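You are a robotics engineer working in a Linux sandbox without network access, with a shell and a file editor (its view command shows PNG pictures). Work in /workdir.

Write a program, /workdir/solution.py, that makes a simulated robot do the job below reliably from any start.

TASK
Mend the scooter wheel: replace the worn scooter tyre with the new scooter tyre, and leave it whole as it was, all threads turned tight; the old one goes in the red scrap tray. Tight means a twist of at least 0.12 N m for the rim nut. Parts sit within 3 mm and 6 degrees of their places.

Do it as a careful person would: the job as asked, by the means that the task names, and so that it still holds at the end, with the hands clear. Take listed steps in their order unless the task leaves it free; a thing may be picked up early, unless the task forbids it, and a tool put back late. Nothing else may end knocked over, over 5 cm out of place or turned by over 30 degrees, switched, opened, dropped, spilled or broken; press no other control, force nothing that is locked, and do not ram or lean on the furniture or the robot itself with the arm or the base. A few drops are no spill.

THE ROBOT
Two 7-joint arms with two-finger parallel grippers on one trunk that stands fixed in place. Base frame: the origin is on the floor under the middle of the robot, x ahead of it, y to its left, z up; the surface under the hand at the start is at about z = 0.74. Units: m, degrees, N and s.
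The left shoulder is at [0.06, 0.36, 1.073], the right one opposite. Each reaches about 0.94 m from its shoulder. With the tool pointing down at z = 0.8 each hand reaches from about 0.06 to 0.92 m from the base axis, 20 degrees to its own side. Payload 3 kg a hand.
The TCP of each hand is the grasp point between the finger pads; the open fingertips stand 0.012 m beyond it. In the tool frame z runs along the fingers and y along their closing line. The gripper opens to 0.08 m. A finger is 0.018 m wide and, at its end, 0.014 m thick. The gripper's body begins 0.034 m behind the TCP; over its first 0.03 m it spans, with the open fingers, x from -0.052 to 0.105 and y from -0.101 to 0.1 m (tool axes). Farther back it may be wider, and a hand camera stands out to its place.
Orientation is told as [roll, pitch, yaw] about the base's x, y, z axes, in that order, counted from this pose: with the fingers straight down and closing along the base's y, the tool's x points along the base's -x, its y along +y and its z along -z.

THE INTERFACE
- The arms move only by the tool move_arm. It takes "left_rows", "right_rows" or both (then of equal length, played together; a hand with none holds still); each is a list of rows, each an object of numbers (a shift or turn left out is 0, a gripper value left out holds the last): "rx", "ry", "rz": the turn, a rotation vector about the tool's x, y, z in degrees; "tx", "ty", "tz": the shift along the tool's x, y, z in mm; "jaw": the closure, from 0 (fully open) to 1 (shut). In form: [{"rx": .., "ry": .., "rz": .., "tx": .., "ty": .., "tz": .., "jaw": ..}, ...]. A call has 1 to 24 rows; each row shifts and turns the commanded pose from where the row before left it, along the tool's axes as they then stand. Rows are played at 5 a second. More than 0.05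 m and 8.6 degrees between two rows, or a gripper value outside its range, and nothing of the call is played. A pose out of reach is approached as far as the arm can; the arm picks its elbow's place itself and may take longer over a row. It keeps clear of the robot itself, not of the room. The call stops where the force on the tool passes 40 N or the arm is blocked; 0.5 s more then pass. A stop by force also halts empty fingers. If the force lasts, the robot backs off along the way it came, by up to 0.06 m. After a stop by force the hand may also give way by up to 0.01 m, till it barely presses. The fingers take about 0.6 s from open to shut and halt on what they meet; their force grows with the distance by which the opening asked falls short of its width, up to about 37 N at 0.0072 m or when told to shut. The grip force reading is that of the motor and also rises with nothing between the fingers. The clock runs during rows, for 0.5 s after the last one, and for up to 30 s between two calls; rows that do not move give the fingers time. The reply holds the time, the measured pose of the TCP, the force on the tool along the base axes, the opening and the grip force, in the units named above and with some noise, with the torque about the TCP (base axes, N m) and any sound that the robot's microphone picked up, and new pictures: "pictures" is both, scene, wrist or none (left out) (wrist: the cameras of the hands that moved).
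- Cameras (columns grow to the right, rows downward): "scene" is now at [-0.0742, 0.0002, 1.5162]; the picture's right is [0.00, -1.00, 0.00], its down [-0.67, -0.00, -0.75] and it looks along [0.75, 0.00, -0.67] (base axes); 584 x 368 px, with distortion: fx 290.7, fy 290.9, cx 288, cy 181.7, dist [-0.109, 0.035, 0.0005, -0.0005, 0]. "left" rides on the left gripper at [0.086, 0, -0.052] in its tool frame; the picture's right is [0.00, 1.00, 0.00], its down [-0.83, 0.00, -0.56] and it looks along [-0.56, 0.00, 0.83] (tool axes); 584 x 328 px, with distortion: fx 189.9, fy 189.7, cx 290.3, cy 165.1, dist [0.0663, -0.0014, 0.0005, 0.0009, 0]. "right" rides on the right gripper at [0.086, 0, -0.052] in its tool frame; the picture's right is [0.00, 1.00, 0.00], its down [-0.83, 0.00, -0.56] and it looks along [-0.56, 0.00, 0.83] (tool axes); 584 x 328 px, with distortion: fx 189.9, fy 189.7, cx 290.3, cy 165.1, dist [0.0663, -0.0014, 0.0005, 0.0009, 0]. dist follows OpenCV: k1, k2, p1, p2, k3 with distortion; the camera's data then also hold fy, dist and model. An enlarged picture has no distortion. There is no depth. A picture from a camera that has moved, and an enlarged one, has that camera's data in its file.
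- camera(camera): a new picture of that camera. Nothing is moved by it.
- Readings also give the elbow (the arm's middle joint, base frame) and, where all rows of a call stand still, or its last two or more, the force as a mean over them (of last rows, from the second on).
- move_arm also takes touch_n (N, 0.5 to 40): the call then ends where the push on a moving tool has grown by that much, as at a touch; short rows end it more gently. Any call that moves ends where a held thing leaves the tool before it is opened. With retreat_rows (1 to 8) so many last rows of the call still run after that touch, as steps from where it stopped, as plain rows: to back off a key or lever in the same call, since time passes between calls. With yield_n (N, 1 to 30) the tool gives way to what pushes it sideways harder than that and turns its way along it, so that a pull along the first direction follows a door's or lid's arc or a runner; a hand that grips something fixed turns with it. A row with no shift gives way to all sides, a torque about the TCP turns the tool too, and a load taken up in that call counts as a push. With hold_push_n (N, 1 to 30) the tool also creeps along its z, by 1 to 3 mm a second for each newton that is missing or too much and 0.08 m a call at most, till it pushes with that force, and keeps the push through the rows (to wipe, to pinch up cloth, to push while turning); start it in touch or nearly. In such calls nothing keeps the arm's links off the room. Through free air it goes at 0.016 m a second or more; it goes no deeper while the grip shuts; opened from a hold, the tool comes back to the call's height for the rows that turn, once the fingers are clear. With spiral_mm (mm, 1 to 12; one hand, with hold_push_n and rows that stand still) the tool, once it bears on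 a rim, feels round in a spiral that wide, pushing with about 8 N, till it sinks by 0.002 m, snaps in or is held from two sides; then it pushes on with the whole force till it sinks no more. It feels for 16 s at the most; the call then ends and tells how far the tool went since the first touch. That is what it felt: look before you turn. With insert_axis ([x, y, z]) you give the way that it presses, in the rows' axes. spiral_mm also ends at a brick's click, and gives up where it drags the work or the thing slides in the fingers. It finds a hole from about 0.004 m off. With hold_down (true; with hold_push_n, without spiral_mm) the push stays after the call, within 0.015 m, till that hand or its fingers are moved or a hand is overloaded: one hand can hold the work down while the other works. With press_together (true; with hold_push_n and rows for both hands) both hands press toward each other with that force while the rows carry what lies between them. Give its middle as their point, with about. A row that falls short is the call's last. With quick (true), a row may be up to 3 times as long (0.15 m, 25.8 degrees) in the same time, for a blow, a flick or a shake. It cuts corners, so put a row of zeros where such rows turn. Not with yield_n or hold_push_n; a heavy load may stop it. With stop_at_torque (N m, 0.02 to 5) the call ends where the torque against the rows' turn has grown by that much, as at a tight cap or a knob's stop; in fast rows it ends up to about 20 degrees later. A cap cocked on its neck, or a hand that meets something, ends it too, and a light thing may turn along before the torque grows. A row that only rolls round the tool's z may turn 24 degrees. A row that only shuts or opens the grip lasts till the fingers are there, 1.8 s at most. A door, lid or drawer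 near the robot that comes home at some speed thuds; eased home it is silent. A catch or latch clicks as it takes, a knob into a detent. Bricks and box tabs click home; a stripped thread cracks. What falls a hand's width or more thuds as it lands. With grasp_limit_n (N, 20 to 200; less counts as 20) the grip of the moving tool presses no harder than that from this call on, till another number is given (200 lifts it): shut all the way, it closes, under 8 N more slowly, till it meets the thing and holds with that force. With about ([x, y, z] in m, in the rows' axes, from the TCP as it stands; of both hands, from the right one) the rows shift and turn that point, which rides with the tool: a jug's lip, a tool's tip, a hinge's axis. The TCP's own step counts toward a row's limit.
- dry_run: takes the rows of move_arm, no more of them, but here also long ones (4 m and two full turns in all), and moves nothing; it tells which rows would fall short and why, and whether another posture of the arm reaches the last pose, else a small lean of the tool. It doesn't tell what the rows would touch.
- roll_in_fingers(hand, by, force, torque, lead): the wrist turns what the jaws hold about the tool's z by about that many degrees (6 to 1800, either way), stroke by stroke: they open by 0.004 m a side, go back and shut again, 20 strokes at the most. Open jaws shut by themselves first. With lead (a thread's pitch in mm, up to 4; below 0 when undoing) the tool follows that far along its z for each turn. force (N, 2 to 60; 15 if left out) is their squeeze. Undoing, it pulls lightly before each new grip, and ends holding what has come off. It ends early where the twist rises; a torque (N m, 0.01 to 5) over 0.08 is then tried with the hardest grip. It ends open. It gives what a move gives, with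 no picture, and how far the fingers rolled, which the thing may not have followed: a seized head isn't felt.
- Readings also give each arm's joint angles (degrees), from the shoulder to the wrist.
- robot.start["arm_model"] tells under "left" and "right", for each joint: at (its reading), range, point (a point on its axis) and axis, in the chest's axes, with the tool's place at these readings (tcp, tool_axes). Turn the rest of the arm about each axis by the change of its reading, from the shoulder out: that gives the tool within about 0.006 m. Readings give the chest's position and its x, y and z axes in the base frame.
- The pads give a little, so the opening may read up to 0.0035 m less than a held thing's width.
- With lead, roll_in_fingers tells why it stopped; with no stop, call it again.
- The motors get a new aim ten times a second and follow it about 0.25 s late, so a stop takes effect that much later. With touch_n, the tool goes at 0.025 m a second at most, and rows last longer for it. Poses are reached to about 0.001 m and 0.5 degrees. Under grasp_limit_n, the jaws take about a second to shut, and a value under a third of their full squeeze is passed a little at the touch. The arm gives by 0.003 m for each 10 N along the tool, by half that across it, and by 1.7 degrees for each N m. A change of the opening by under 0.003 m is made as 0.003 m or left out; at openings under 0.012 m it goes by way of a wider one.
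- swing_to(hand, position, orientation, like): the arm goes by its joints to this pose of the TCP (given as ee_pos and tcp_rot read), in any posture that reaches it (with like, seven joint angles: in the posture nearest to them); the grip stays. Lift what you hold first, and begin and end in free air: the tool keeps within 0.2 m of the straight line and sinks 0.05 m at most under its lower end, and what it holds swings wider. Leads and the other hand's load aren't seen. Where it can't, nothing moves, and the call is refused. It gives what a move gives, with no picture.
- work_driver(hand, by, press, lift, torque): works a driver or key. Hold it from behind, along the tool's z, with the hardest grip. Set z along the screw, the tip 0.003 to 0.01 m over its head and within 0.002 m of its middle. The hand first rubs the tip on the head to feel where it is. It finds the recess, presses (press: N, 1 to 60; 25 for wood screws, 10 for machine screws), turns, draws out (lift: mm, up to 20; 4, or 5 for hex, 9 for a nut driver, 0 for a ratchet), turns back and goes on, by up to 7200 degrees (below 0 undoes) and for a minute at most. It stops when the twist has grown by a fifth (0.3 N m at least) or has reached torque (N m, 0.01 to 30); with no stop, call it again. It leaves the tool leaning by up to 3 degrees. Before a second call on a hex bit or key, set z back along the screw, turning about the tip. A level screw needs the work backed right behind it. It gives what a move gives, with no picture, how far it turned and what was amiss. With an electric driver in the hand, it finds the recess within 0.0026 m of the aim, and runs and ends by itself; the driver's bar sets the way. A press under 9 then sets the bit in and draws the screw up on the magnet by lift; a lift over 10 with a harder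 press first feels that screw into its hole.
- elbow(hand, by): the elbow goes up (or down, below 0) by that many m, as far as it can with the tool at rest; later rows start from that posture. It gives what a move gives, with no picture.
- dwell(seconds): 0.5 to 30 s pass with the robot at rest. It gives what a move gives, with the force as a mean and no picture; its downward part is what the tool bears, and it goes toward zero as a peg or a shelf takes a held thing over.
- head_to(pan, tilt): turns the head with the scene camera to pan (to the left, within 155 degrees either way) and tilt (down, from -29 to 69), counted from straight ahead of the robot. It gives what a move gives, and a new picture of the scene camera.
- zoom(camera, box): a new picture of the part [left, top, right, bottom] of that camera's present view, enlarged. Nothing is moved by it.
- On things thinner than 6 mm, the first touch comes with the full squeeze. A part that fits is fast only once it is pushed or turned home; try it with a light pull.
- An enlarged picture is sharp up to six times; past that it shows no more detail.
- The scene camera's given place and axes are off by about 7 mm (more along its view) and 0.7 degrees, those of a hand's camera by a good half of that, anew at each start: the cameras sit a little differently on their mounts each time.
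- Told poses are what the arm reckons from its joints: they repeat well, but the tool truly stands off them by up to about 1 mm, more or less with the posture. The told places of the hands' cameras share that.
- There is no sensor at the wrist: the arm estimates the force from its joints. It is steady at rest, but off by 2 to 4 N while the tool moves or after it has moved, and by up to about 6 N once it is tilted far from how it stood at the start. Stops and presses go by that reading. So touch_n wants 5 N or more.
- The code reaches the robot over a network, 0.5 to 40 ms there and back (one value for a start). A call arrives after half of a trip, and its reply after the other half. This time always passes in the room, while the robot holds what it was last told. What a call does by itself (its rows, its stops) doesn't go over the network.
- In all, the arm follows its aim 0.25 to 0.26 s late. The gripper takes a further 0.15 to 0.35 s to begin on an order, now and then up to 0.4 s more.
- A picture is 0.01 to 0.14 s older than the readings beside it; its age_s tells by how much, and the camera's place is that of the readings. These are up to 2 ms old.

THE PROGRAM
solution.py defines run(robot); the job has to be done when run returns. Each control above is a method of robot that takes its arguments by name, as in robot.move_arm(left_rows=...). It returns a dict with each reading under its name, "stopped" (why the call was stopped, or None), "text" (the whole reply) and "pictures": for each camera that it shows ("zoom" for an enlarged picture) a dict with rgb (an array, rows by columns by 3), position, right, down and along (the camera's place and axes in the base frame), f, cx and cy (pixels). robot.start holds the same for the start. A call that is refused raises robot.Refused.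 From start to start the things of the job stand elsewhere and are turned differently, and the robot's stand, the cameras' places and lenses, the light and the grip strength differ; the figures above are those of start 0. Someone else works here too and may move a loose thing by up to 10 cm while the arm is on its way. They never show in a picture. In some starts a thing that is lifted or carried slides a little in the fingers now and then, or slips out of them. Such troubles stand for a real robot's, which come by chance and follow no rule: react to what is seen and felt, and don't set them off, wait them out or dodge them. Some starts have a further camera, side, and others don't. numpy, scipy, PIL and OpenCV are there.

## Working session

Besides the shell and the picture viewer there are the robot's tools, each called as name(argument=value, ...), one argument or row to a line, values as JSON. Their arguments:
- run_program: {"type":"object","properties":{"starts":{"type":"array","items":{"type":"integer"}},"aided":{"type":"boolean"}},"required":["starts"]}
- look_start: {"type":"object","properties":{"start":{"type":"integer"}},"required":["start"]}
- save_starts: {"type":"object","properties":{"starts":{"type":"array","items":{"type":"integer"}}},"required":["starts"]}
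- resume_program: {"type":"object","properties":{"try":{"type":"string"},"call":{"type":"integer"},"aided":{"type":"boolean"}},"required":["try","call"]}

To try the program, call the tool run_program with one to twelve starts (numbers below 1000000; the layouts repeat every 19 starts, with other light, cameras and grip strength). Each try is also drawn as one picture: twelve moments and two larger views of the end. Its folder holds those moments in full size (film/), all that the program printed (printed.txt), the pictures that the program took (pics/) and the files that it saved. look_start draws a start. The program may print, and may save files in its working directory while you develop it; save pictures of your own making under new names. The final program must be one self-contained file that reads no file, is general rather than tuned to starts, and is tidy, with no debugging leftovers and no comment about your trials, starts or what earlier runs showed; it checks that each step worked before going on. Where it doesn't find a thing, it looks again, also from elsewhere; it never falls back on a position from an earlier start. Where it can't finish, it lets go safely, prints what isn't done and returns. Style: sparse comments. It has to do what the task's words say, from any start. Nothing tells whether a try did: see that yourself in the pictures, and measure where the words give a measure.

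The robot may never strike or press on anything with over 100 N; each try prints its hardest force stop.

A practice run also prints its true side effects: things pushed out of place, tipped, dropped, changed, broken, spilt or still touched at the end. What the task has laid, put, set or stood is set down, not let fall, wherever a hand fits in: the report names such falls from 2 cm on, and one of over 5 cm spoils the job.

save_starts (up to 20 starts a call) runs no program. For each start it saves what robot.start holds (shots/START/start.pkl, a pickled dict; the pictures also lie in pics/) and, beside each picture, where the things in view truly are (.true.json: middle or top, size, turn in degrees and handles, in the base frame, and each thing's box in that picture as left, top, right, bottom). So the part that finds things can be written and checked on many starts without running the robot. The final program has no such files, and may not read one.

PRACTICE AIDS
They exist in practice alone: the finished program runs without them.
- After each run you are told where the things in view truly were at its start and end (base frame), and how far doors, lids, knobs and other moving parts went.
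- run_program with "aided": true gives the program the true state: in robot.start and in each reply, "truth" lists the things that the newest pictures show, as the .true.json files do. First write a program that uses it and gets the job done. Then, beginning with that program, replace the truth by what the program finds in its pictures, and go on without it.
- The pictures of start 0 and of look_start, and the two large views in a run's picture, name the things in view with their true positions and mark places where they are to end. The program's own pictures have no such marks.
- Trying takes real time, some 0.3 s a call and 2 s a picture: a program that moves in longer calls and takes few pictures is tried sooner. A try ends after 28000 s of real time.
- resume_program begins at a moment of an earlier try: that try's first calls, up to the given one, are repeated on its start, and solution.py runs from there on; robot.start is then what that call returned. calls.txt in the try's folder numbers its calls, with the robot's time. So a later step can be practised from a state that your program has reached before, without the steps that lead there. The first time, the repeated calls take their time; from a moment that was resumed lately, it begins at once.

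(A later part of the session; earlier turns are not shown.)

```bash
cd /workdir && sed -n 1,560p solution.py
```

```text
"""Mend the scooter wheel: trim, nuts, rim half and worn tyre come off, then all goes back on with the new tyre.

Poses are 4 x 4 matrices in the base frame (m, degrees). A part's frame is at the middle of its foot, z up its axis.
"""
import contextlib
import itertools
from operator import itemgetter

import cv2
import numpy as np
from numpy.linalg import inv, norm
from scipy.optimize import least_squares
from scipy.spatial.transform import Rotation

TABLE = 0.74
HOVER = 0.045
CLUTTER = 0.057  # no loose thing on the table stands higher
KNOCKS = 3
X, Y, Z = np.eye(3)
DOWN = np.diag([-1.0, 1.0, -1.0, 1.0])


class Failed(Exception):
    """A step cannot be done."""


class Mishap(Exception):
    """A part left the fingers or its place, or the hand met something; the step is tried again."""


# ---------------------------------------------------------------- geometry

def shift(offset):
    offset = np.asarray(offset, float)
    pose = np.tile(np.eye(4), offset.shape[:-1] + (1, 1))
    pose[..., :3, 3] = offset
    return pose


def spin(vector):
    pose = shift(np.zeros(np.shape(vector)))
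    pose.reshape(-1, 4, 4)[:, :3, :3] = Rotation.from_rotvec(np.reshape(vector, (-1, 3)), degrees=True).as_matrix()
    return pose


def nudge(change):
    """The small motion given as (x, y, z in mm, turn about x, y, z in degrees)."""
    return shift(change[..., :3] / 1000) @ spin(change[..., 3:])


def turns(step, span=360):
    return spin(np.arange(0, span, step)[:, None] * Z)


def combine(*sets):
    """Every product of one pose from each set."""
    poses = np.eye(4)[None]
    for further in sets:
        poses = (poses[:, None] @ np.reshape(further, (-1, 4, 4))).reshape(-1, 4, 4)
    return poses


def raised(pose, height):
    return shift(Z * height) @ pose


def backed(tool, distance):
    return tool @ shift(-Z * distance)


def upright(pose):
    return shift(pose[:3, 3]) @ spin(Z * heading(pose[:3, 0]))


def apply(pose, points):
    return points @ np.swapaxes(pose[..., :3, :3], -1, -2) + pose[..., None, :3, 3]


def unit(vector):
    return vector / np.maximum(norm(vector, axis=-1, keepdims=True), 1e-12)


def wrap(angle, period=360.0):
    return (angle + period / 2) % period - period / 2


def heading(vector):
    return np.degrees(np.arctan2(vector[..., 1], vector[..., 0]))


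def tilt(pose):
    return np.degrees(np.arccos(np.clip(pose[..., 2, 2], -1, 1)))


def apart(a, b, axes=3):
    return norm(a[..., :axes, 3] - b[..., :axes, 3], axis=-1)


def askew(a, b):
    return np.degrees(np.arccos(np.clip(((a[..., :3, :3] * b[..., :3, :3]).sum((-1, -2)) - 1) / 2, -1, 1)))


def lack(value, wanted):
    return np.maximum(wanted - value, 0)


def grid(*axes):
    return np.stack(np.meshgrid(*axes, indexing='ij'), -1).reshape(-1, len(axes)).astype(float)


def patch(centre, radius, step, heights):
    span = np.arange(-radius, radius + step / 2, step)
    return grid(centre[0] + span, centre[1] + span, heights)


# ---------------------------------------------------------------- arms

def finger_sections(width, side):
    sections = [(0.012, 0.013), (0.004, 0.013), (-0.005, 0.015), (-0.014, 0.019), (-0.024, 0.023), (-0.034, 0.027)]
    return [grid(np.linspace(-0.009, 0.009, 5), side * (width / 2 + np.linspace(0, thick, 3)), [z])
            for z, thick in sections]


HAND_BODY = np.vstack([grid(np.linspace(-0.02, 0.02, 5), np.linspace(-0.09, 0.09, 19), [-0.034]),
                       grid([-0.028, 0, 0.028], np.linspace(-0.102, 0.102, 13), [-0.044]),
                       grid([-0.033, 0.033], np.linspace(-0.104, 0.104, 9), [-0.07, -0.1]),
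                       grid([-0.052, -0.04, 0.052], [-0.03, 0, 0.03], [-0.043]),
                       grid([-0.052, 0.052], [-0.03, 0, 0.03], [-0.07, -0.11, -0.16]),
                       grid([-0.065, 0, 0.065], [-0.05, 0, 0.05], [-0.207]),
                       *[grid([x], [-0.022, 0, 0.022], [z])
                         for x, z in ((0.075, -0.058), (0.098, -0.044), (0.112, -0.066))]])
WRIST_JOINT = 0.055 * unit(grid([-1, -0.4, 0.4, 1], [-1, -0.4, 0.4, 1], [-1, -0.3]))


def hand_points(width):
    return np.vstack(finger_sections(width, -1) + finger_sections(width, 1) + [HAND_BODY])


def hand_gap(points):
    """Rough distance from the palm and the wrist of points in the tool's frame."""
    x, y, z = np.moveaxis(points, -1, 0)
    sideways = np.minimum(np.maximum(abs(x) - 0.033, abs(y) - 0.104), np.hypot(x, y) - 0.052)
    return np.maximum(sideways, z + 0.043)


def closure(width):
    return float(np.clip(1 - width / 0.08, 0, 1))


def rows_along(way):
    steps = inv(way[:-1]) @ way[1:]
    values = np.c_[1000 * steps[:, :3, 3], Rotation.from_matrix(steps[:, :3, :3]).as_rotvec(degrees=True)]
    return [dict(zip(('tx', 'ty', 'tz', 'rx', 'ry', 'rz'), row)) for row in values.tolist()]


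class Link:
    """The robot, its newest readings and the last sound that it heard."""

    def __init__(self, robot):
        self.robot, self.state, self.sound = robot, dict(robot.start), ''

    def call(self, control, **arguments):
        try:
            reply = getattr(self.robot, control)(**arguments)
        except self.robot.Refused as refusal:
            raise Mishap(f'{control} was refused: {refusal}') from refusal
        self.state.update(reply)
        self.sound = next((text for text in reply['text'].splitlines() if text.startswith('heard')), self.sound)
        return reply


class Arm:
    """An arm, with the part it holds, the grip used and the part's pose in the tool's frame (hold)."""

    def __init__(self, link, name):
        self.link, self.name = link, name
        self.side = 1 if name == 'left' else -1
        self.shoulder = np.array([0.06, 0.36 * self.side, 1.073])
        self.rest = shift([0.36, 0.56 * self.side, 1.08]) @ DOWN
        self.camera = Camera(link, name, self)
        self.part = self.grip = self.hold = self.posture = None
        self.shunned, self.knocks = [], 0

    def reading(self, name):
        return np.array(self.link.state[f'{self.name}_{name}'], float)

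    @property
    def pose(self):
        pose = shift(self.reading('ee_pos'))
        pose[:3, :3] = Rotation.from_euler('xyz', self.reading('tcp_rot'), degrees=True).as_matrix()
        return pose @ DOWN

    @property
    def width(self):
        return float(self.reading('width'))

    def at(self, pose):
        return apart(self.pose, pose) < 0.006 and askew(self.pose, pose) < 4

    def above(self, pose):
        return self.pose[2, 3] - pose[2, 3]

    def mid_yaw(self, pose):
        return heading(pose[..., :3, 3] - self.shoulder) - 45 * self.side

    def split(self, pose):
        """Position, lean and yaw of a tool pose, the yaw counted within the wrist's range."""
        lean = unit(np.cross(-Z, pose[..., :3, 2])) * (180 - tilt(pose))[..., None]
        yaw = self.mid_yaw(pose) + wrap(heading((spin(-lean) @ pose @ DOWN)[..., :3, 0]) - self.mid_yaw(pose))
        return np.concatenate([pose[..., :3, 3], lean, yaw[..., None]], -1)

    def twist(self, pose):
        """How far the last joint is from the middle of its range."""
        return self.split(pose)[..., 6] - self.mid_yaw(pose)

    def wrist(self, pose):
        """Where the last joint but one is: behind the hand, and off its axis toward the shoulder."""
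        along = pose[..., :3, 2]
        behind = pose[..., :3, 3] - 0.207 * along
        return behind + 0.088 * unit(np.cross(along, np.cross(self.shoulder - behind, along)))

    def spare(self, pose):
        """How much farther the arm could stretch."""
        return 0.7193 - norm(self.wrist(pose) - self.shoulder, axis=-1)

    def way(self, start, goal, step):
        a, b = self.split(start), self.split(goal)
        change = b - a
        q = np.linspace(a, b, int(max(norm(change[:3]) / step, (norm(change[3:6]) + abs(change[6])) / 8)) + 2)
        return shift(q[:, :3]) @ spin(q[:, 3:6]) @ spin(q[:, 6:] * Z) @ DOWN

    def reaches(self, way):
        rows = rows_along(way[np.unique(np.linspace(0, len(way) - 1, 25).astype(int))])
        return 'every row is in reach' in self.link.call('dry_run', **{f'{self.name}_rows': rows})['text']

    def play(self, rows, **options):
        """Plays rows; True where a touch that was asked for ended them."""
        for first in range(0, len(rows), 24):
            stopped = self.link.call('move_arm', **{f'{self.name}_rows': rows[first:first + 24]}, **options)['stopped']
            dropped = 'left the tool' in (stopped or '')
            if self.part:
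                self.part.pose = self.pose @ self.hold
                if dropped or not self.grip.holds(self.width):
                    self.part.fallen, self.part = True, None
                    raise Mishap('it slipped out of the fingers')
            if stopped and (dropped or 'touch_n' not in options):
                raise Mishap(stopped) if dropped else self.knock(stopped)
            if stopped:
                return True
        return False

    def knock(self, report):
        """Keeps the hand from where it met something unforeseen; too many such stops end the job."""
        self.shunned += 3 * [self.pose]
        self.knocks += 1
        return (Mishap if self.knocks < KNOCKS else Failed)(report)

    def move(self, goal, step=0.04, **options):
        return self.play(rows_along(self.way(self.pose, goal, step)), **options)

    def feel(self, goal):
        """Goes slowly to the goal; False where something keeps the tool from it."""
        for _ in range(2):
            self.move(goal, 0.004, touch_n=7)
            if apart(self.pose, goal) < 0.004:
                return True
        return False

    def lower(self, goal, step, force):
        """Goes down toward the goal till the tool bears, and leaves no push on it."""
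        if not self.move(goal, step, touch_n=force):
            self.move(raised(self.pose, self.above(goal)))

    def jaws(self, width, force=200):
        self.play([{'jaw': closure(width)}], grasp_limit_n=force)
        return self.width

    def withdraw(self):
        start = self.pose
        clear = backed(start, 0.008)
        self.play(rows_along(self.way(start, clear, 0.003)) + rows_along(self.way(clear, backed(start, HOVER), 0.013)))


# ---------------------------------------------------------------- shapes (mm)

def ring(radius, z, count, bulge=0.0, centre=(0, 0)):
    """Edge samples (place, direction, bulge); with a bulge, the edge is the outline of a tube that thick."""
    angle = np.linspace(0, 2 * np.pi, count, endpoint=False)
    cos, sin, one = np.cos(angle), np.sin(angle), np.ones(count)
    return np.c_[centre[0] + radius * cos, centre[1] + radius * sin, z * one, -sin, cos, 0 * one, bulge * one]


def line(start, end, count, bulge=0.0):
    places = np.linspace(start, end, count + 2)[1:-1]
    return np.c_[places, np.tile(np.r_[unit(np.subtract(end, start)), bulge], (count, 1))]


def flanks(radius, low, high, count):
    return np.vstack([line(Z * low, Z * high, count, side * radius) for side in (-1, 1)])


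def corners(radius, z, sides, first=0.0):
    return apply(spin(Z * first), ring(radius, z, sides)[:, :3])


def polygon(points, count):
    return np.vstack([line(a, b, count) for a, b in zip(points, np.roll(points, 1, 0))])


class Shape:
    """A round or square body with a profile of (radius, height) points, and the edges that pictures show of it."""
    CELL, PAD = 0.00025, 0.03

    def __init__(self, profile, *edges, period=0, square=False, slack=0.7):
        profile = np.array(profile) / 1000
        self.radius, self.height = profile.max(0)
        self.period, self.square, self.slack = period, square, slack / 1000
        self.middle = shift(Z * self.height / 2)
        self.flip = self.middle @ spin(Y * 180) @ inv(self.middle)
        self.skin = np.vstack([ring(r, z, 8 + int(400 * r))[:, :3] for r, z in profile])
        size = np.array([self.height + 2 * self.PAD, self.radius + self.PAD]) / self.CELL
        solid = np.zeros(size.astype(int), np.uint8)
        cv2.fillPoly(solid, [np.round((profile + [0, self.PAD]) / self.CELL).astype(np.int32)], 1)
        self.field = self.CELL * (cv2.distanceTransform(1 - solid, cv2.DIST_L2, 5)
                                  - cv2.distanceTransform(solid, cv2.DIST_L2, 5))
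        if edges:
            edges = np.vstack(edges)
            self.places, self.directions, self.bulges = edges[:, :3] / 1000, edges[:, 3:6], edges[:, 6:] / 1000
            self.shown = self.sight_table()

    def across(self, points):
        return (np.maximum if self.square else np.hypot)(abs(points[..., 0]), abs(points[..., 1]))

    def gap(self, points):
        """Signed distance from the body of points in its frame; rough beyond PAD."""
        row, column = (points[..., 2] + self.PAD) / self.CELL + 0.5, self.across(points) / self.CELL + 0.5
        near_row, near_column = np.clip(row, 0, len(self.field) - 1), np.minimum(column, self.field.shape[1] - 1)
        beyond = np.maximum(abs(row - near_row), column - near_column)
        return self.field[near_row.astype(int), near_column.astype(int)] + self.CELL * beyond

    def sight_table(self):
        polar, azimuth = np.radians(grid(np.arange(2.5, 180, 5), np.arange(-175, 180, 10))).T
        sight = np.c_[np.sin(polar) * np.cos(azimuth), np.sin(polar) * np.sin(azimuth), np.cos(polar)][:, None]
        places = self.places + self.bulges * unit(np.cross(self.directions, sight))
        shown = True
        for distance in np.geomspace(0.001, 2 * self.radius + self.height, 28):
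            shown = shown & (self.gap(places + distance * sight) > -0.0006)
        return shown.reshape(36, 36, -1)

    def edges(self, eyes, stride=1):
        """Places, directions and visibility of the edges, for eyes given in the body's frame."""
        index = np.arange(0, len(self.places), stride)
        sight = unit(eyes[..., None, :] - self.places[index])
        places = self.places[index] + self.bulges[index] * unit(np.cross(self.directions[index], sight))
        polar = (np.arccos(sight[..., 2]) * 35.999 / np.pi).astype(int)
        azimuth = (18 + np.arctan2(sight[..., 1], sight[..., 0]) * 17.999 / np.pi).astype(int)
        return places, self.directions[index], self.shown[polar, azimuth, index]


STUDS = np.array([[24, 24], [-24, -24], [24, -24], [-24, 24]])

TRIM = Shape([(54, 0), (57, 0), (50, 25.3), (47, 28), (17, 28), (17, 42), (15, 44), (0, 44), (0, 25), (6.3, 25),
              (6.3, 17), (9.5, 17), (9.5, 25), (47, 24)],
             ring(41.9, 28, 48), ring(36, 28, 48), ring(47, 28, 24), ring(50, 25.3, 24), ring(57, 0, 48),
             ring(15, 44, 16), ring(17, 42, 16), flanks(17, 28, 42, 3),
             ring(54, 0, 36), ring(9.5, 17, 16), ring(6.3, 17, 16))
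RIM = Shape([(43.3, 0), (47.3, 0), (49, 12), (63, 12), (63, 16), (15, 16), (15, 28), (6.5, 28), (6.5, 12), (43.3, 12)],
            ring(63, 15, 60), ring(63, 12, 40), ring(15, 27, 20), ring(7.5, 27.5, 12), ring(6.5, 12, 12),
            ring(47.3, 0.3, 28), ring(43.3, 0.3, 28),
            *[ring(4.7, z, 12, centre=stud) for stud in STUDS for z in (12, 16)], period=90)
NUT = Shape([(4.2, 0), (9.5, 0), (9.5, 1.6), (7.9, 2.2), (7.9, 20), (7.2, 22), (4.2, 22)],
            ring(9.5, 0.6, 28), ring(4.25, 0, 16), polygon(corners(4.9, 22, 6), 3), polygon(corners(8, 22, 6), 4),
            *[line(foot, foot + 18 * Z, 5) for foot in corners(8.4, 2, 6)], period=60)
TYRE = Shape([(50, 2), (56, 0), (79, 0), (92, 6), (99, 20), (99, 30), (92, 44), (79, 50), (56, 50), (50, 48)],
             ring(49.5, 47.5, 60), ring(49.5, 3, 40), ring(75.2, 26.8, 80, bulge=25), ring(66.7, 50, 30), slack=2.3)
NUT_SET = Shape([(0, 0), (6, 0), (6, 30), (0, 30)],
                *[ring(r, z, 16, centre=stud) for stud in STUDS for r, z in ((9.5, 0.6), (7.5, 22), (4.5, 22))],
                slack=1.0)
HUB = Shape([(0, 0), (63, 0), (63, 30), (48, 30), (48, 53), (6, 53), (6, 112), (4.5, 114), (0, 114)])
STUD = Shape([(0, 0), (4, 0), (4, 100), (0, 100)])
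PLATE = Shape([(0, 0), (75, 0), (75, 9), (0, 9)], square=True)
CARD = Shape([(0, 0), (330, 0), (300, 270), (0, 270)], square=True)
TRAY = Shape([(0, 0), (120, 0), (120, 28), (115, 28), (115, 4), (0, 4)],
             *[polygon(corners(half * np.sqrt(2), z, 4, 45), 20) for half, z in ((120, 28), (115, 28), (120, 0))],
             period=90, square=True)
TRAY_BULK = Shape([(0, 0), (123, 0), (123, 31), (112, 31), (112, 4), (0, 4)], period=90, square=True)


# ---------------------------------------------------------------- pictures

class View:
    """A picture with its camera, and how far each pixel is from an edge of each direction."""
    BINS = 12

    def __init__(self, picture, mount):
        self.rgb = picture['rgb']
        self.size = np.array(self.rgb.shape[1::-1])
        self.focal = np.array([picture['f'], picture.get('fy', picture['f'])])
        self.centre = np.array([picture['cx'], picture['cy']])
        self.lens = np.array(picture.get('dist', np.zeros(5)), float)
        self.told = shift(picture['position'])
        axes = np.column_stack([picture[name] for name in ('right', 'down', 'along')])
        self.told[:3, :3] = Rotation.from_matrix(axes).as_matrix()
        self.pose = self.told @ mount
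        self.covered = np.zeros(self.rgb.shape[:2], np.uint8)
        self.image = cv2.GaussianBlur(self.rgb.astype(np.float32), (0, 0), 1.0)
        self.tint = self.image / (self.image.sum(2, keepdims=True) + 20)
        self.find_edges()

    def find_edges(self):
        dx, dy = (cv2.Sobel(self.image, cv2.CV_32F, *order, scale=1 / 8) for order in ((1, 0), (0, 1)))
        grain = np.percentile(np.hypot(dx, dy), 30)
        self.faint = np.maximum(0.012 * (cv2.GaussianBlur(self.image, (0, 0), 8) + 30), float(min(3.5 * grain, 3)))
        dx, dy = dx / self.faint, dy / self.faint
        channel = (dx ** 2 + dy ** 2).argmax(2)[..., None]
        dx, dy = (np.take_along_axis(d, channel, 2)[..., 0] for d in (dx, dy))
        edge = cv2.Canny(np.int16(100 * dx), np.int16(100 * dy), 100, 180, L2gradient=True) > 0
        direction = np.arctan2(dx, -dy) * self.BINS / np.pi
        self.distance = np.stack([
            cv2.distanceTransform(np.uint8(~edge | (abs(wrap(direction - k, self.BINS)) > 1.2)), cv2.DIST_L2, 3)
            for k in range(self.BINS)]).clip(0, 1000)

    def pixels(self, local):
        flat = local[..., :2] / np.maximum(local[..., 2:], 1e-3)
        if self.lens.any():
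            square = np.minimum((flat ** 2).sum(-1, keepdims=True), 4)
            flat = flat * (1 + square * (self.lens[0] + square * self.lens[1]))
        return flat * self.focal + self.centre

    def project(self, points):
        return self.pixels(apply(inv(self.pose), points))

    def inside(self, pixels, border=2):
        return ((pixels >= border) & (pixels < self.size - 1 - border)).all(-1)

    def sample(self, layer, points):
        column, row = np.moveaxis(np.clip(self.project(points) + 0.5, 0, self.size - 1).astype(int), -1, 0)
        return layer[row, column]

    def cover(self, points):
        cv2.fillConvexPoly(self.covered, cv2.convexHull(self.project(points).astype(np.int32)), 1)

    def trace(self, places, directions, local):
        """Pixels, picture directions and depths of edge samples whose frame is at local in the camera's."""
        points = apply(local, places)
        pixels = self.pixels(points)
        ahead = self.pixels(points + 1e-4 * directions @ np.swapaxes(local[..., :3, :3], -1, -2))
        return pixels, ahead - pixels, points[..., 2]

    def match(self, shape, poses, slack, stride=1):
        """For each pose, how many edge samples the picture bears out, and how many it should."""
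        local = inv(self.pose) @ poses
        places, directions, shown = shape.edges(inv(local)[..., :3, 3], stride)
        pixels, along, depth = self.trace(places, directions, local)
        column, row = np.moveaxis(np.clip(pixels + 0.5, 0, self.size - 1).astype(int), -1, 0)
        k = np.round(np.arctan2(along[..., 1], along[..., 0]) * self.BINS / np.pi).astype(int)
        reach = np.maximum(max(slack, shape.slack) * self.focal[0] / np.maximum(depth, 0.03), 2.2)
        hit, clutter = (np.maximum(1 - (self.distance[(k + turn) % self.BINS, row, column] / reach) ** 2, 0)
                        for turn in (0, self.BINS // 2))
        inside = self.inside(pixels)
        seen = shown & inside & (self.covered[row, column] == 0)
        return (seen * hit * (1 - 0.3 * clutter)).sum(-1), seen.sum(-1) + 0.5 * (shown & ~inside).sum(-1)

    def snap(self, shape, pose, slack):
        """Pairs edge samples with the picture's edges near them: (places, pixels, normals)."""
        local = inv(self.pose) @ pose
        places, directions, shown = shape.edges(inv(local)[:3, 3])
        pixels, along, depth = self.trace(places, directions, local)
        normals = unit(along[:, ::-1] * [-1, 1])
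        reach = np.clip(slack * self.focal[0] / np.median(depth), 2.0, 12.0)
        offsets = np.arange(-reach - 1, reach + 1.1, 0.25)
        comb = (pixels[:, None] + offsets[:, None] * normals[:, None]).astype(np.float32)
        profile = cv2.remap(self.image, comb, None, cv2.INTER_CUBIC, borderMode=cv2.BORDER_REPLICATE)
        column, row = np.clip(pixels + 0.5, 0, self.size - 1).astype(int).T
        slope = (abs(profile[:, 6:] - profile[:, :-6]) / self.faint[row, column, None]).max(2) / 1.5
        inner, offsets = slope[:, 1:-1], offsets[4:-4]
        peak = (inner >= slope[:, :-2]) & (inner >= slope[:, 2:]) & (inner > 1)
        choice = (peak * np.sqrt(inner) * np.exp(-(offsets / reach) ** 2)).argmax(1)
        good = shown & peak.any(1) & self.inside(pixels, 4) & (self.covered[row, column] == 0)
        return places[good], (pixels + offsets[choice, None] * normals)[good], normals[good]

    def misses(self, pairs, local):
        places, pixels, normals = pairs
        return ((self.pixels(apply(local, places)) - pixels) * normals).sum(1)


class Camera:
    """The head's or a hand's camera; mount is how it truly sits against what is told."""

    def __init__(self, link, name, arm=None):
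        self.link, self.name, self.arm, self.mount = link, name, arm, np.eye(4)
        self.frame = self.whole()
        self.fixing = inv(arm.pose) @ self.frame.told if arm else None

    def whole(self):
        self.frame = View(self.link.call('camera', camera=self.name)['pictures'][self.name], self.mount)
        return self.frame

    def look(self, centre, radius):
        """An enlarged view of a ball, with the fingers marked."""
        if self.arm:
            self.frame.pose = self.arm.pose @ self.fixing @ self.mount
        axes = self.frame.pose[:3, :2].T
        pixels = self.frame.project(centre + radius * np.vstack([axes, -axes]))
        low = np.clip(pixels.min(0), 0, self.frame.size - 40)
        box = np.r_[low, np.clip(pixels.max(0), low + 40, self.frame.size)].astype(int).tolist()
        view = View(self.link.call('zoom', camera=self.name, box=box)['pictures']['zoom'], self.mount)
        for side in (-1, 1) if self.arm else ():
            sections = finger_sections(self.arm.width, side)
            for pair in zip(sections, sections[1:]):
                view.cover(apply(self.arm.pose, np.vstack(pair)))
        return view


def score(shape, views, poses, slack=0.0, stride=1):
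    poses = np.reshape(poses, (-1, 4, 4))
    sums = [sum(np.array(view.match(shape, batch, slack, stride)) for view in views)
            for batch in np.array_split(poses, len(poses) // 1000 + 1)]
    hits, expected = np.concatenate(sums, 1)
    return hits / np.maximum(expected, 0.3 * len(views) * len(shape.places) / stride)


def polish(shape, views, frame, offset, spread):
    """Moves the frame, within its spread, till the edges of the shape at frame @ offset lie on the pictures'."""
    change = np.zeros(6)
    for slack in (0.0012, 0.0006):
        pairs = [view.snap(shape, frame @ nudge(change * spread) @ offset, slack) for view in views]

        def misses(x):
            pose = frame @ nudge(x * spread) @ offset
            return np.concatenate([view.misses(p, inv(view.pose) @ pose) for view, p in zip(views, pairs)] + [x])

        change = least_squares(misses, change, loss='cauchy', max_nfev=20).x
    return frame @ nudge(change * spread)


def search(shape, views, frames, spread, offset=np.eye(4), keep=24):
    """The best (score, pose) of the shape at frame @ offset, for frames near the given ones."""
    random, spread = np.random.default_rng(0), np.array(spread, float)
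    frames, scale = np.reshape(frames, (-1, 4, 4)), 1.0
    for _ in range(7):
        if len(frames) <= keep:
            copies = np.repeat(frames, 30 * keep // len(frames), 0)
            frames = np.concatenate([frames, copies @ nudge(random.normal(size=(len(copies), 6)) * spread * scale)])
            scale *= 0.65
        slack = 0.0015 * scale * spread[:3].max()
        scores = score(shape, views, frames @ offset, slack, 3 if len(frames) > 5000 else 1)
        frames = frames[np.argsort(-scores)[:keep]]
    pose = polish(shape, views, frames[0], offset, spread) @ offset
    return score(shape, views, pose)[0], pose


def sight_trim(view, wheel):
    """Where a view shows the trim of a wheel whose place is roughly known."""
    frames = shift(patch(wheel[:3, 3], 0.08, 0.005, [TABLE + Trim.seat]))
    return search(TRIM, [view], frames, (4, 4, 4, 0, 0, 0))[1]


def calibrate(views, wheel, spread, mount_spread):
    """Fits a camera's mount, and the wheel's place within its spread, to views of the trim."""
```

run_program(
  starts=[700,701,702,703,704,705,706,707,708,709,710,711],
)

```text
start 700: the program ran to its end; ended at 1191 s after 655 calls; force stops 0; side effects: none; picture: runs/035_start700/film.png
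truly, at the start (base frame, m): new scooter tyre middle [0.728, 0.315, 0.765], turned 53.0 degrees; outer rim half middle [0.74, -0.07, 0.822], turned -90.0 degrees; wheel trim middle [0.74, -0.07, 0.852], turned -90.0 degrees; worn scooter tyre middle [0.74, -0.07, 0.795], turned -90.0 degrees; red scrap tray top [0.8, -0.4, 0.744], turned -90.0 degrees
truly, at the end (base frame, m): new scooter tyre middle [0.741, -0.07, 0.795], turned -118.0 degrees; outer rim half middle [0.74, -0.07, 0.822], turned -90.0 degrees; wheel trim middle [0.74, -0.07, 0.852], turned -89.0 degrees; worn scooter tyre middle [0.799, -0.399, 0.769], turned -90.0 degrees; red scrap tray top [0.8, -0.4, 0.744], turned -90.0 degrees
done: find the wheel, the new tyre and the tray
done: take off the wheel trim
done: take off the rim nuts
done: take off the outer rim half
done: put the worn tyre in the scrap tray
done: fit the new tyre
done: fit the outer rim half
done: fit and tighten the rim nuts
done: press on the wheel trim
done: see that the worn tyre still lies in the tray

start 701: the program ran to its end; ended at 1208 s after 646 calls; force stops 0; side effects: none; picture: runs/035_start701/film.png
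truly, at the start (base frame, m): new scooter tyre middle [0.752, 0.293, 0.765], turned 20.0 degrees; outer rim half middle [0.74, -0.02, 0.822], turned -90.0 degrees; wheel trim middle [0.74, -0.02, 0.852], turned -90.0 degrees; worn scooter tyre middle [0.74, -0.02, 0.795], turned -90.0 degrees; red scrap tray top [0.8, -0.35, 0.744], turned -90.0 degrees; scrap tray middle [0.8, -0.35, 0.754], turned -90.0 degrees
truly, at the end (base frame, m): new scooter tyre middle [0.741, -0.02, 0.795], turned -123.0 degrees; outer rim half middle [0.74, -0.02, 0.822], turned -90.0 degrees; wheel trim middle [0.74, -0.02, 0.852], turned -90.0 degrees; worn scooter tyre middle [0.801, -0.349, 0.769], turned -152.0 degrees; red scrap tray top [0.8, -0.35, 0.744], turned -90.0 degrees
done: find the wheel, the new tyre and the tray
done: take off the wheel trim
rim nut 4: it slipped out of the fingers
rim nut 4: found at [0.716 0.004 0.843], tilted by 0 degrees
done: take off the rim nuts
done: take off the outer rim half
done: put the worn tyre in the scrap tray
done: fit the new tyre
done: fit the outer rim half
done: fit and tighten the rim nuts
done: press on the wheel trim
done: see that the worn tyre still lies in the tray

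start 702: the program ran to its end; ended at 1293 s after 727 calls; force stops 0; side effects: none; picture: runs/035_start702/film.png
truly, at the start (base frame, m): new scooter tyre middle [0.748, 0.33, 0.765], turned -121.0 degrees; outer rim half middle [0.74, 0.03, 0.822], turned -90.0 degrees; wheel trim middle [0.74, 0.03, 0.852], turned -90.0 degrees; worn scooter tyre middle [0.74, 0.03, 0.795], turned -90.0 degrees; red scrap tray top [0.8, -0.3, 0.744], turned -90.0 degrees; scrap tray middle [0.8, -0.3, 0.754], turned -90.0 degrees
truly, at the end (base frame, m): new scooter tyre middle [0.741, 0.03, 0.795], turned 83.0 degrees; outer rim half middle [0.74, 0.031, 0.822], turned -90.0 degrees; wheel trim middle [0.74, 0.03, 0.852], turned -91.0 degrees; worn scooter tyre middle [0.802, -0.301, 0.769], turned -149.0 degrees; red scrap tray top [0.8, -0.3, 0.744], turned -90.0 degrees
done: find the wheel, the new tyre and the tray
done: take off the wheel trim
rim nut 4: it slipped out of the fingers
rim nut 4: found at [0.7   0.042 0.832], tilted by 94 degrees
done: take off the rim nuts
done: take off the outer rim half
done: put the worn tyre in the scrap tray
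done: fit the new tyre
done: fit the outer rim half
rim nut 1: it slipped out of the fingers
rim nut 1: found at [0.8   0.136 0.749], tilted by 96 degrees
rim nut 1: found at [0.735 0.252 0.749], tilted by 96 degrees
rim nut 1: found at [0.733 0.25  0.751], tilted by 0 degrees
done: fit and tighten the rim nuts
done: press on the wheel trim
done: see that the worn tyre still lies in the tray

start 703: the program ran to its end; ended at 1216 s after 662 calls; force stops 0; side effects: none; picture: runs/035_start703/film.png
truly, at the start (base frame, m): new scooter tyre middle [0.746, 0.354, 0.765], turned 102.0 degrees; outer rim half middle [0.74, 0.03, 0.822], turned -90.0 degrees; wheel trim middle [0.74, 0.03, 0.852], turned -90.0 degrees; worn scooter tyre middle [0.74, 0.03, 0.795], turned -90.0 degrees; red scrap tray top [0.8, -0.3, 0.744], turned -90.0 degrees
truly, at the end (base frame, m): new scooter tyre middle [0.741, 0.03, 0.795], turned -67.0 degrees; outer rim half middle [0.74, 0.031, 0.822], turned -90.0 degrees; wheel trim middle [0.74, 0.03, 0.852], turned -90.0 degrees; worn scooter tyre middle [0.802, -0.301, 0.769], turned -149.0 degrees; red scrap tray top [0.8, -0.3, 0.744], turned -90.0 degrees
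done: find the wheel, the new tyre and the tray
done: take off the wheel trim
done: take off the rim nuts
done: take off the outer rim half
done: put the worn tyre in the scrap tray
done: fit the new tyre
done: fit the outer rim half
done: fit and tighten the rim nuts
done: press on the wheel trim
done: see that the worn tyre still lies in the tray

start 704: the program ran to its end; ended at 1243 s after 694 calls; force stops 0; side effects: none; picture: runs/035_start704/film.png
truly, at the start (base frame, m): new scooter tyre middle [0.82, 0.436, 0.765], turned -175.0 degrees; outer rim half middle [0.74, 0.08, 0.822], turned -90.0 degrees; wheel trim middle [0.74, 0.08, 0.852], turned -90.0 degrees; worn scooter tyre middle [0.74, 0.08, 0.795], turned -90.0 degrees; red scrap tray top [0.8, -0.25, 0.744], turned -90.0 degrees; scrap tray middle [0.8, -0.25, 0.754], turned -90.0 degrees
truly, at the end (base frame, m): new scooter tyre middle [0.74, 0.08, 0.795], turned 176.0 degrees; outer rim half middle [0.741, 0.08, 0.822], turned -90.0 degrees; wheel trim middle [0.74, 0.08, 0.852], turned -90.0 degrees; worn scooter tyre middle [0.799, -0.252, 0.769], turned -146.0 degrees; red scrap tray top [0.8, -0.251, 0.744], turned -90.0 degrees
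done: find the wheel, the new tyre and the tray
done: take off the wheel trim
done: take off the rim nuts
done: take off the outer rim half
done: put the worn tyre in the scrap tray
done: fit the new tyre
done: fit the outer rim half
rim nut 1: it is not seen where it should be
rim nut 1: found at [0.626 0.445 0.751], tilted by 0 degrees
rim nut 2: it slipped out of the fingers
rim nut 2: found at [0.664 0.262 0.751], tilted by 0 degrees
rim nut 2: it slipped out of the fingers
rim nut 2: found at [0.664 0.261 0.751], tilted by 0 degrees
done: fit and tighten the rim nuts
done: press on the wheel trim
done: see that the worn tyre still lies in the tray

start 705: the program ran to its end; ended at 1210 s after 654 calls; force stops 0; side effects: none; picture: runs/035_start705/film.png
truly, at the start (base frame, m): new scooter tyre middle [0.751, 0.294, 0.765], turned -179.0 degrees; outer rim half middle [0.74, 0.03, 0.822], turned -90.0 degrees; wheel trim middle [0.74, 0.03, 0.852], turned -90.0 degrees; worn scooter tyre middle [0.74, 0.03, 0.795], turned -90.0 degrees; red scrap tray top [0.8, -0.3, 0.744], turned -90.0 degrees; scrap tray middle [0.8, -0.3, 0.754], turned -90.0 degrees
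truly, at the end (base frame, m): new scooter tyre middle [0.74, 0.031, 0.795], turned 46.0 degrees; outer rim half middle [0.74, 0.03, 0.822], turned -90.0 degrees; wheel trim middle [0.74, 0.03, 0.852], turned -90.0 degrees; worn scooter tyre middle [0.796, -0.301, 0.769], turned -151.0 degrees; red scrap tray top [0.8, -0.3, 0.744], turned -90.0 degrees
done: find the wheel, the new tyre and the tray
done: take off the wheel trim
done: take off the rim nuts
done: take off the outer rim half
done: put the worn tyre in the scrap tray
done: fit the new tyre
done: fit the outer rim half
done: fit and tighten the rim nuts
done: press on the wheel trim
done: see that the worn tyre still lies in the tray

start 706: the program ran to its end; ended at 1173 s after 633 calls; force stops 0; side effects: none; picture: runs/035_start706/film.png
truly, at the start (base frame, m): new scooter tyre middle [0.805, 0.585, 0.765], turned 64.0 degrees; outer rim half middle [0.79, 0.13, 0.822], turned -90.0 degrees; wheel trim middle [0.79, 0.13, 0.852], turned -90.0 degrees; worn scooter tyre middle [0.79, 0.13, 0.795], turned -90.0 degrees; red scrap tray top [0.85, -0.2, 0.744], turned -90.0 degrees
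truly, at the end (base frame, m): new scooter tyre middle [0.79, 0.131, 0.795], turned -27.0 degrees; outer rim half middle [0.79, 0.131, 0.822], turned -90.0 degrees; wheel trim middle [0.79, 0.13, 0.852], turned -90.0 degrees; worn scooter tyre middle [0.853, -0.202, 0.769], turned -147.0 degrees; red scrap tray top [0.85, -0.2, 0.744], turned -90.0 degrees
done: find the wheel, the new tyre and the tray
done: take off the wheel trim
done: take off the rim nuts
done: take off the outer rim half
done: put the worn tyre in the scrap tray
done: fit the new tyre
done: fit the outer rim half
done: fit and tighten the rim nuts
done: press on the wheel trim
done: see that the worn tyre still lies in the tray

start 707: the program ran to its end; ended at 1177 s after 638 calls; force stops 0; side effects: none; picture: runs/035_start707/film.png
truly, at the start (base frame, m): new scooter tyre middle [0.788, 0.395, 0.765], turned 51.0 degrees; outer rim half middle [0.74, 0.03, 0.822], turned -90.0 degrees; wheel trim middle [0.74, 0.03, 0.852], turned -90.0 degrees; worn scooter tyre middle [0.74, 0.03, 0.795], turned -90.0 degrees; red scrap tray top [0.8, -0.3, 0.744], turned -90.0 degrees
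truly, at the end (base frame, m): new scooter tyre middle [0.741, 0.03, 0.795], turned -64.0 degrees; outer rim half middle [0.74, 0.031, 0.822], turned -90.0 degrees; wheel trim middle [0.74, 0.03, 0.852], turned -90.0 degrees; worn scooter tyre middle [0.802, -0.297, 0.769], turned -153.0 degrees; red scrap tray top [0.8, -0.3, 0.744], turned -90.0 degrees
done: find the wheel, the new tyre and the tray
done: take off the wheel trim
done: take off the rim nuts
done: take off the outer rim half
done: put the worn tyre in the scrap tray
done: fit the new tyre
done: fit the outer rim half
done: fit and tighten the rim nuts
done: press on the wheel trim
done: see that the worn tyre still lies in the tray

start 708: the program ran to its end; ended at 1188 s after 655 calls; force stops 0; side effects: none; picture: runs/035_start708/film.png
truly, at the start (base frame, m): new scooter tyre middle [0.779, 0.171, 0.765], turned -19.0 degrees; outer rim half middle [0.74, -0.07, 0.822], turned -90.0 degrees; wheel trim middle [0.74, -0.07, 0.852], turned -90.0 degrees; worn scooter tyre middle [0.74, -0.07, 0.795], turned -90.0 degrees; red scrap tray top [0.8, -0.4, 0.744], turned -90.0 degrees; scrap tray middle [0.8, -0.4, 0.754], turned -90.0 degrees
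truly, at the end (base frame, m): new scooter tyre middle [0.74, -0.069, 0.795], turned -110.0 degrees; outer rim half middle [0.739, -0.07, 0.822], turned -90.0 degrees; wheel trim middle [0.74, -0.07, 0.852], turned -90.0 degrees; worn scooter tyre middle [0.803, -0.399, 0.769], turned -90.0 degrees; red scrap tray top [0.8, -0.4, 0.744], turned -90.0 degrees
done: find the wheel, the new tyre and the tray
done: take off the wheel trim
rim nut 2: it slipped out of the fingers
rim nut 2: found at [ 0.713 -0.228  0.751], tilted by 0 degrees
done: take off the rim nuts
done: take off the outer rim half
rim nut 2: found at [ 0.713 -0.228  0.751], tilted by 0 degrees
rim nut 2: found at [ 0.713 -0.227  0.751], tilted by 0 degrees
done: put the worn tyre in the scrap tray
done: fit the new tyre
done: fit the outer rim half
rim nut 2: found at [ 0.713 -0.228  0.751], tilted by 0 degrees
done: fit and tighten the rim nuts
done: press on the wheel trim
done: see that the worn tyre still lies in the tray

start 709: the program ran to its end; ended at 1203 s after 688 calls; force stops 0; side effects: none; picture: runs/035_start709/film.png
truly, at the start (base frame, m): new scooter tyre middle [0.802, 0.398, 0.765], turned 157.0 degrees; outer rim half middle [0.74, 0.08, 0.822], turned -90.0 degrees; wheel trim middle [0.74, 0.08, 0.852], turned -90.0 degrees; worn scooter tyre middle [0.74, 0.08, 0.795], turned -90.0 degrees; red scrap tray top [0.8, -0.25, 0.744], turned -90.0 degrees; scrap tray middle [0.8, -0.25, 0.754], turned -90.0 degrees
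truly, at the end (base frame, m): new scooter tyre middle [0.741, 0.08, 0.795], turned 136.0 degrees; outer rim half middle [0.739, 0.08, 0.822], turned -90.0 degrees; wheel trim middle [0.74, 0.08, 0.852], turned -94.0 degrees; worn scooter tyre middle [0.802, -0.25, 0.769], turned -150.0 degrees; red scrap tray top [0.8, -0.25, 0.744], turned -90.0 degrees
done: find the wheel, the new tyre and the tray
done: take off the wheel trim
done: take off the rim nuts
done: take off the outer rim half
done: put the worn tyre in the scrap tray
done: fit the new tyre
done: fit the outer rim half
rim nut 1: it slipped out of the fingers
rim nut 1: found at [0.665 0.367 0.751], tilted by 0 degrees
done: fit and tighten the rim nuts
done: press on the wheel trim
done: see that the worn tyre still lies in the tray

start 710: the program ran to its end; ended at 1225 s after 668 calls; force stops 0; side effects: none; picture: runs/035_start710/film.png
truly, at the start (base frame, m): new scooter tyre middle [0.819, 0.401, 0.765], turned -59.0 degrees; outer rim half middle [0.74, -0.02, 0.822], turned -90.0 degrees; wheel trim middle [0.74, -0.02, 0.852], turned -90.0 degrees; worn scooter tyre middle [0.74, -0.02, 0.795], turned -90.0 degrees; red scrap tray top [0.8, -0.35, 0.744], turned -90.0 degrees; scrap tray middle [0.8, -0.35, 0.754], turned -90.0 degrees
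truly, at the end (base frame, m): new scooter tyre middle [0.74, -0.019, 0.795], turned -152.0 degrees; outer rim half middle [0.74, -0.02, 0.822], turned -90.0 degrees; wheel trim middle [0.74, -0.02, 0.852], turned -93.0 degrees; worn scooter tyre middle [0.801, -0.35, 0.769], turned -152.0 degrees; red scrap tray top [0.8, -0.35, 0.744], turned -90.0 degrees
done: find the wheel, the new tyre and the tray
done: take off the wheel trim
done: take off the rim nuts
done: take off the outer rim half
done: put the worn tyre in the scrap tray
done: fit the new tyre
done: fit the outer rim half
rim nut 1: it is not seen where it should be
rim nut 1: found at [ 0.69  -0.117  0.751], tilted by 0 degrees
done: fit and tighten the rim nuts
done: press on the wheel trim
done: see that the worn tyre still lies in the tray

start 711: the program ran to its end; ended at 1170 s after 635 calls; force stops 0; side effects: none; picture: runs/035_start711/film.png
truly, at the start (base frame, m): new scooter tyre middle [0.9, 0.398, 0.765], turned -35.0 degrees; outer rim half middle [0.74, 0.03, 0.822], turned -90.0 degrees; wheel trim middle [0.74, 0.03, 0.852], turned -90.0 degrees; worn scooter tyre middle [0.74, 0.03, 0.795], turned -90.0 degrees; red scrap tray top [0.8, -0.3, 0.744], turned -90.0 degrees; scrap tray middle [0.8, -0.3, 0.754], turned -90.0 degrees
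truly, at the end (base frame, m): new scooter tyre middle [0.74, 0.03, 0.795], turned -48.0 degrees; outer rim half middle [0.74, 0.03, 0.822], turned -90.0 degrees; wheel trim middle [0.74, 0.03, 0.852], turned -90.0 degrees; worn scooter tyre middle [0.796, -0.301, 0.769], turned -150.0 degrees; red scrap tray top [0.8, -0.3, 0.744], turned -90.0 degrees
done: find the wheel, the new tyre and the tray
done: take off the wheel trim
done: take off the rim nuts
done: take off the outer rim half
done: put the worn tyre in the scrap tray
done: fit the new tyre
done: fit the outer rim half
done: fit and tighten the rim nuts
done: press on the wheel trim
done: see that the worn tyre still lies in the tray
```

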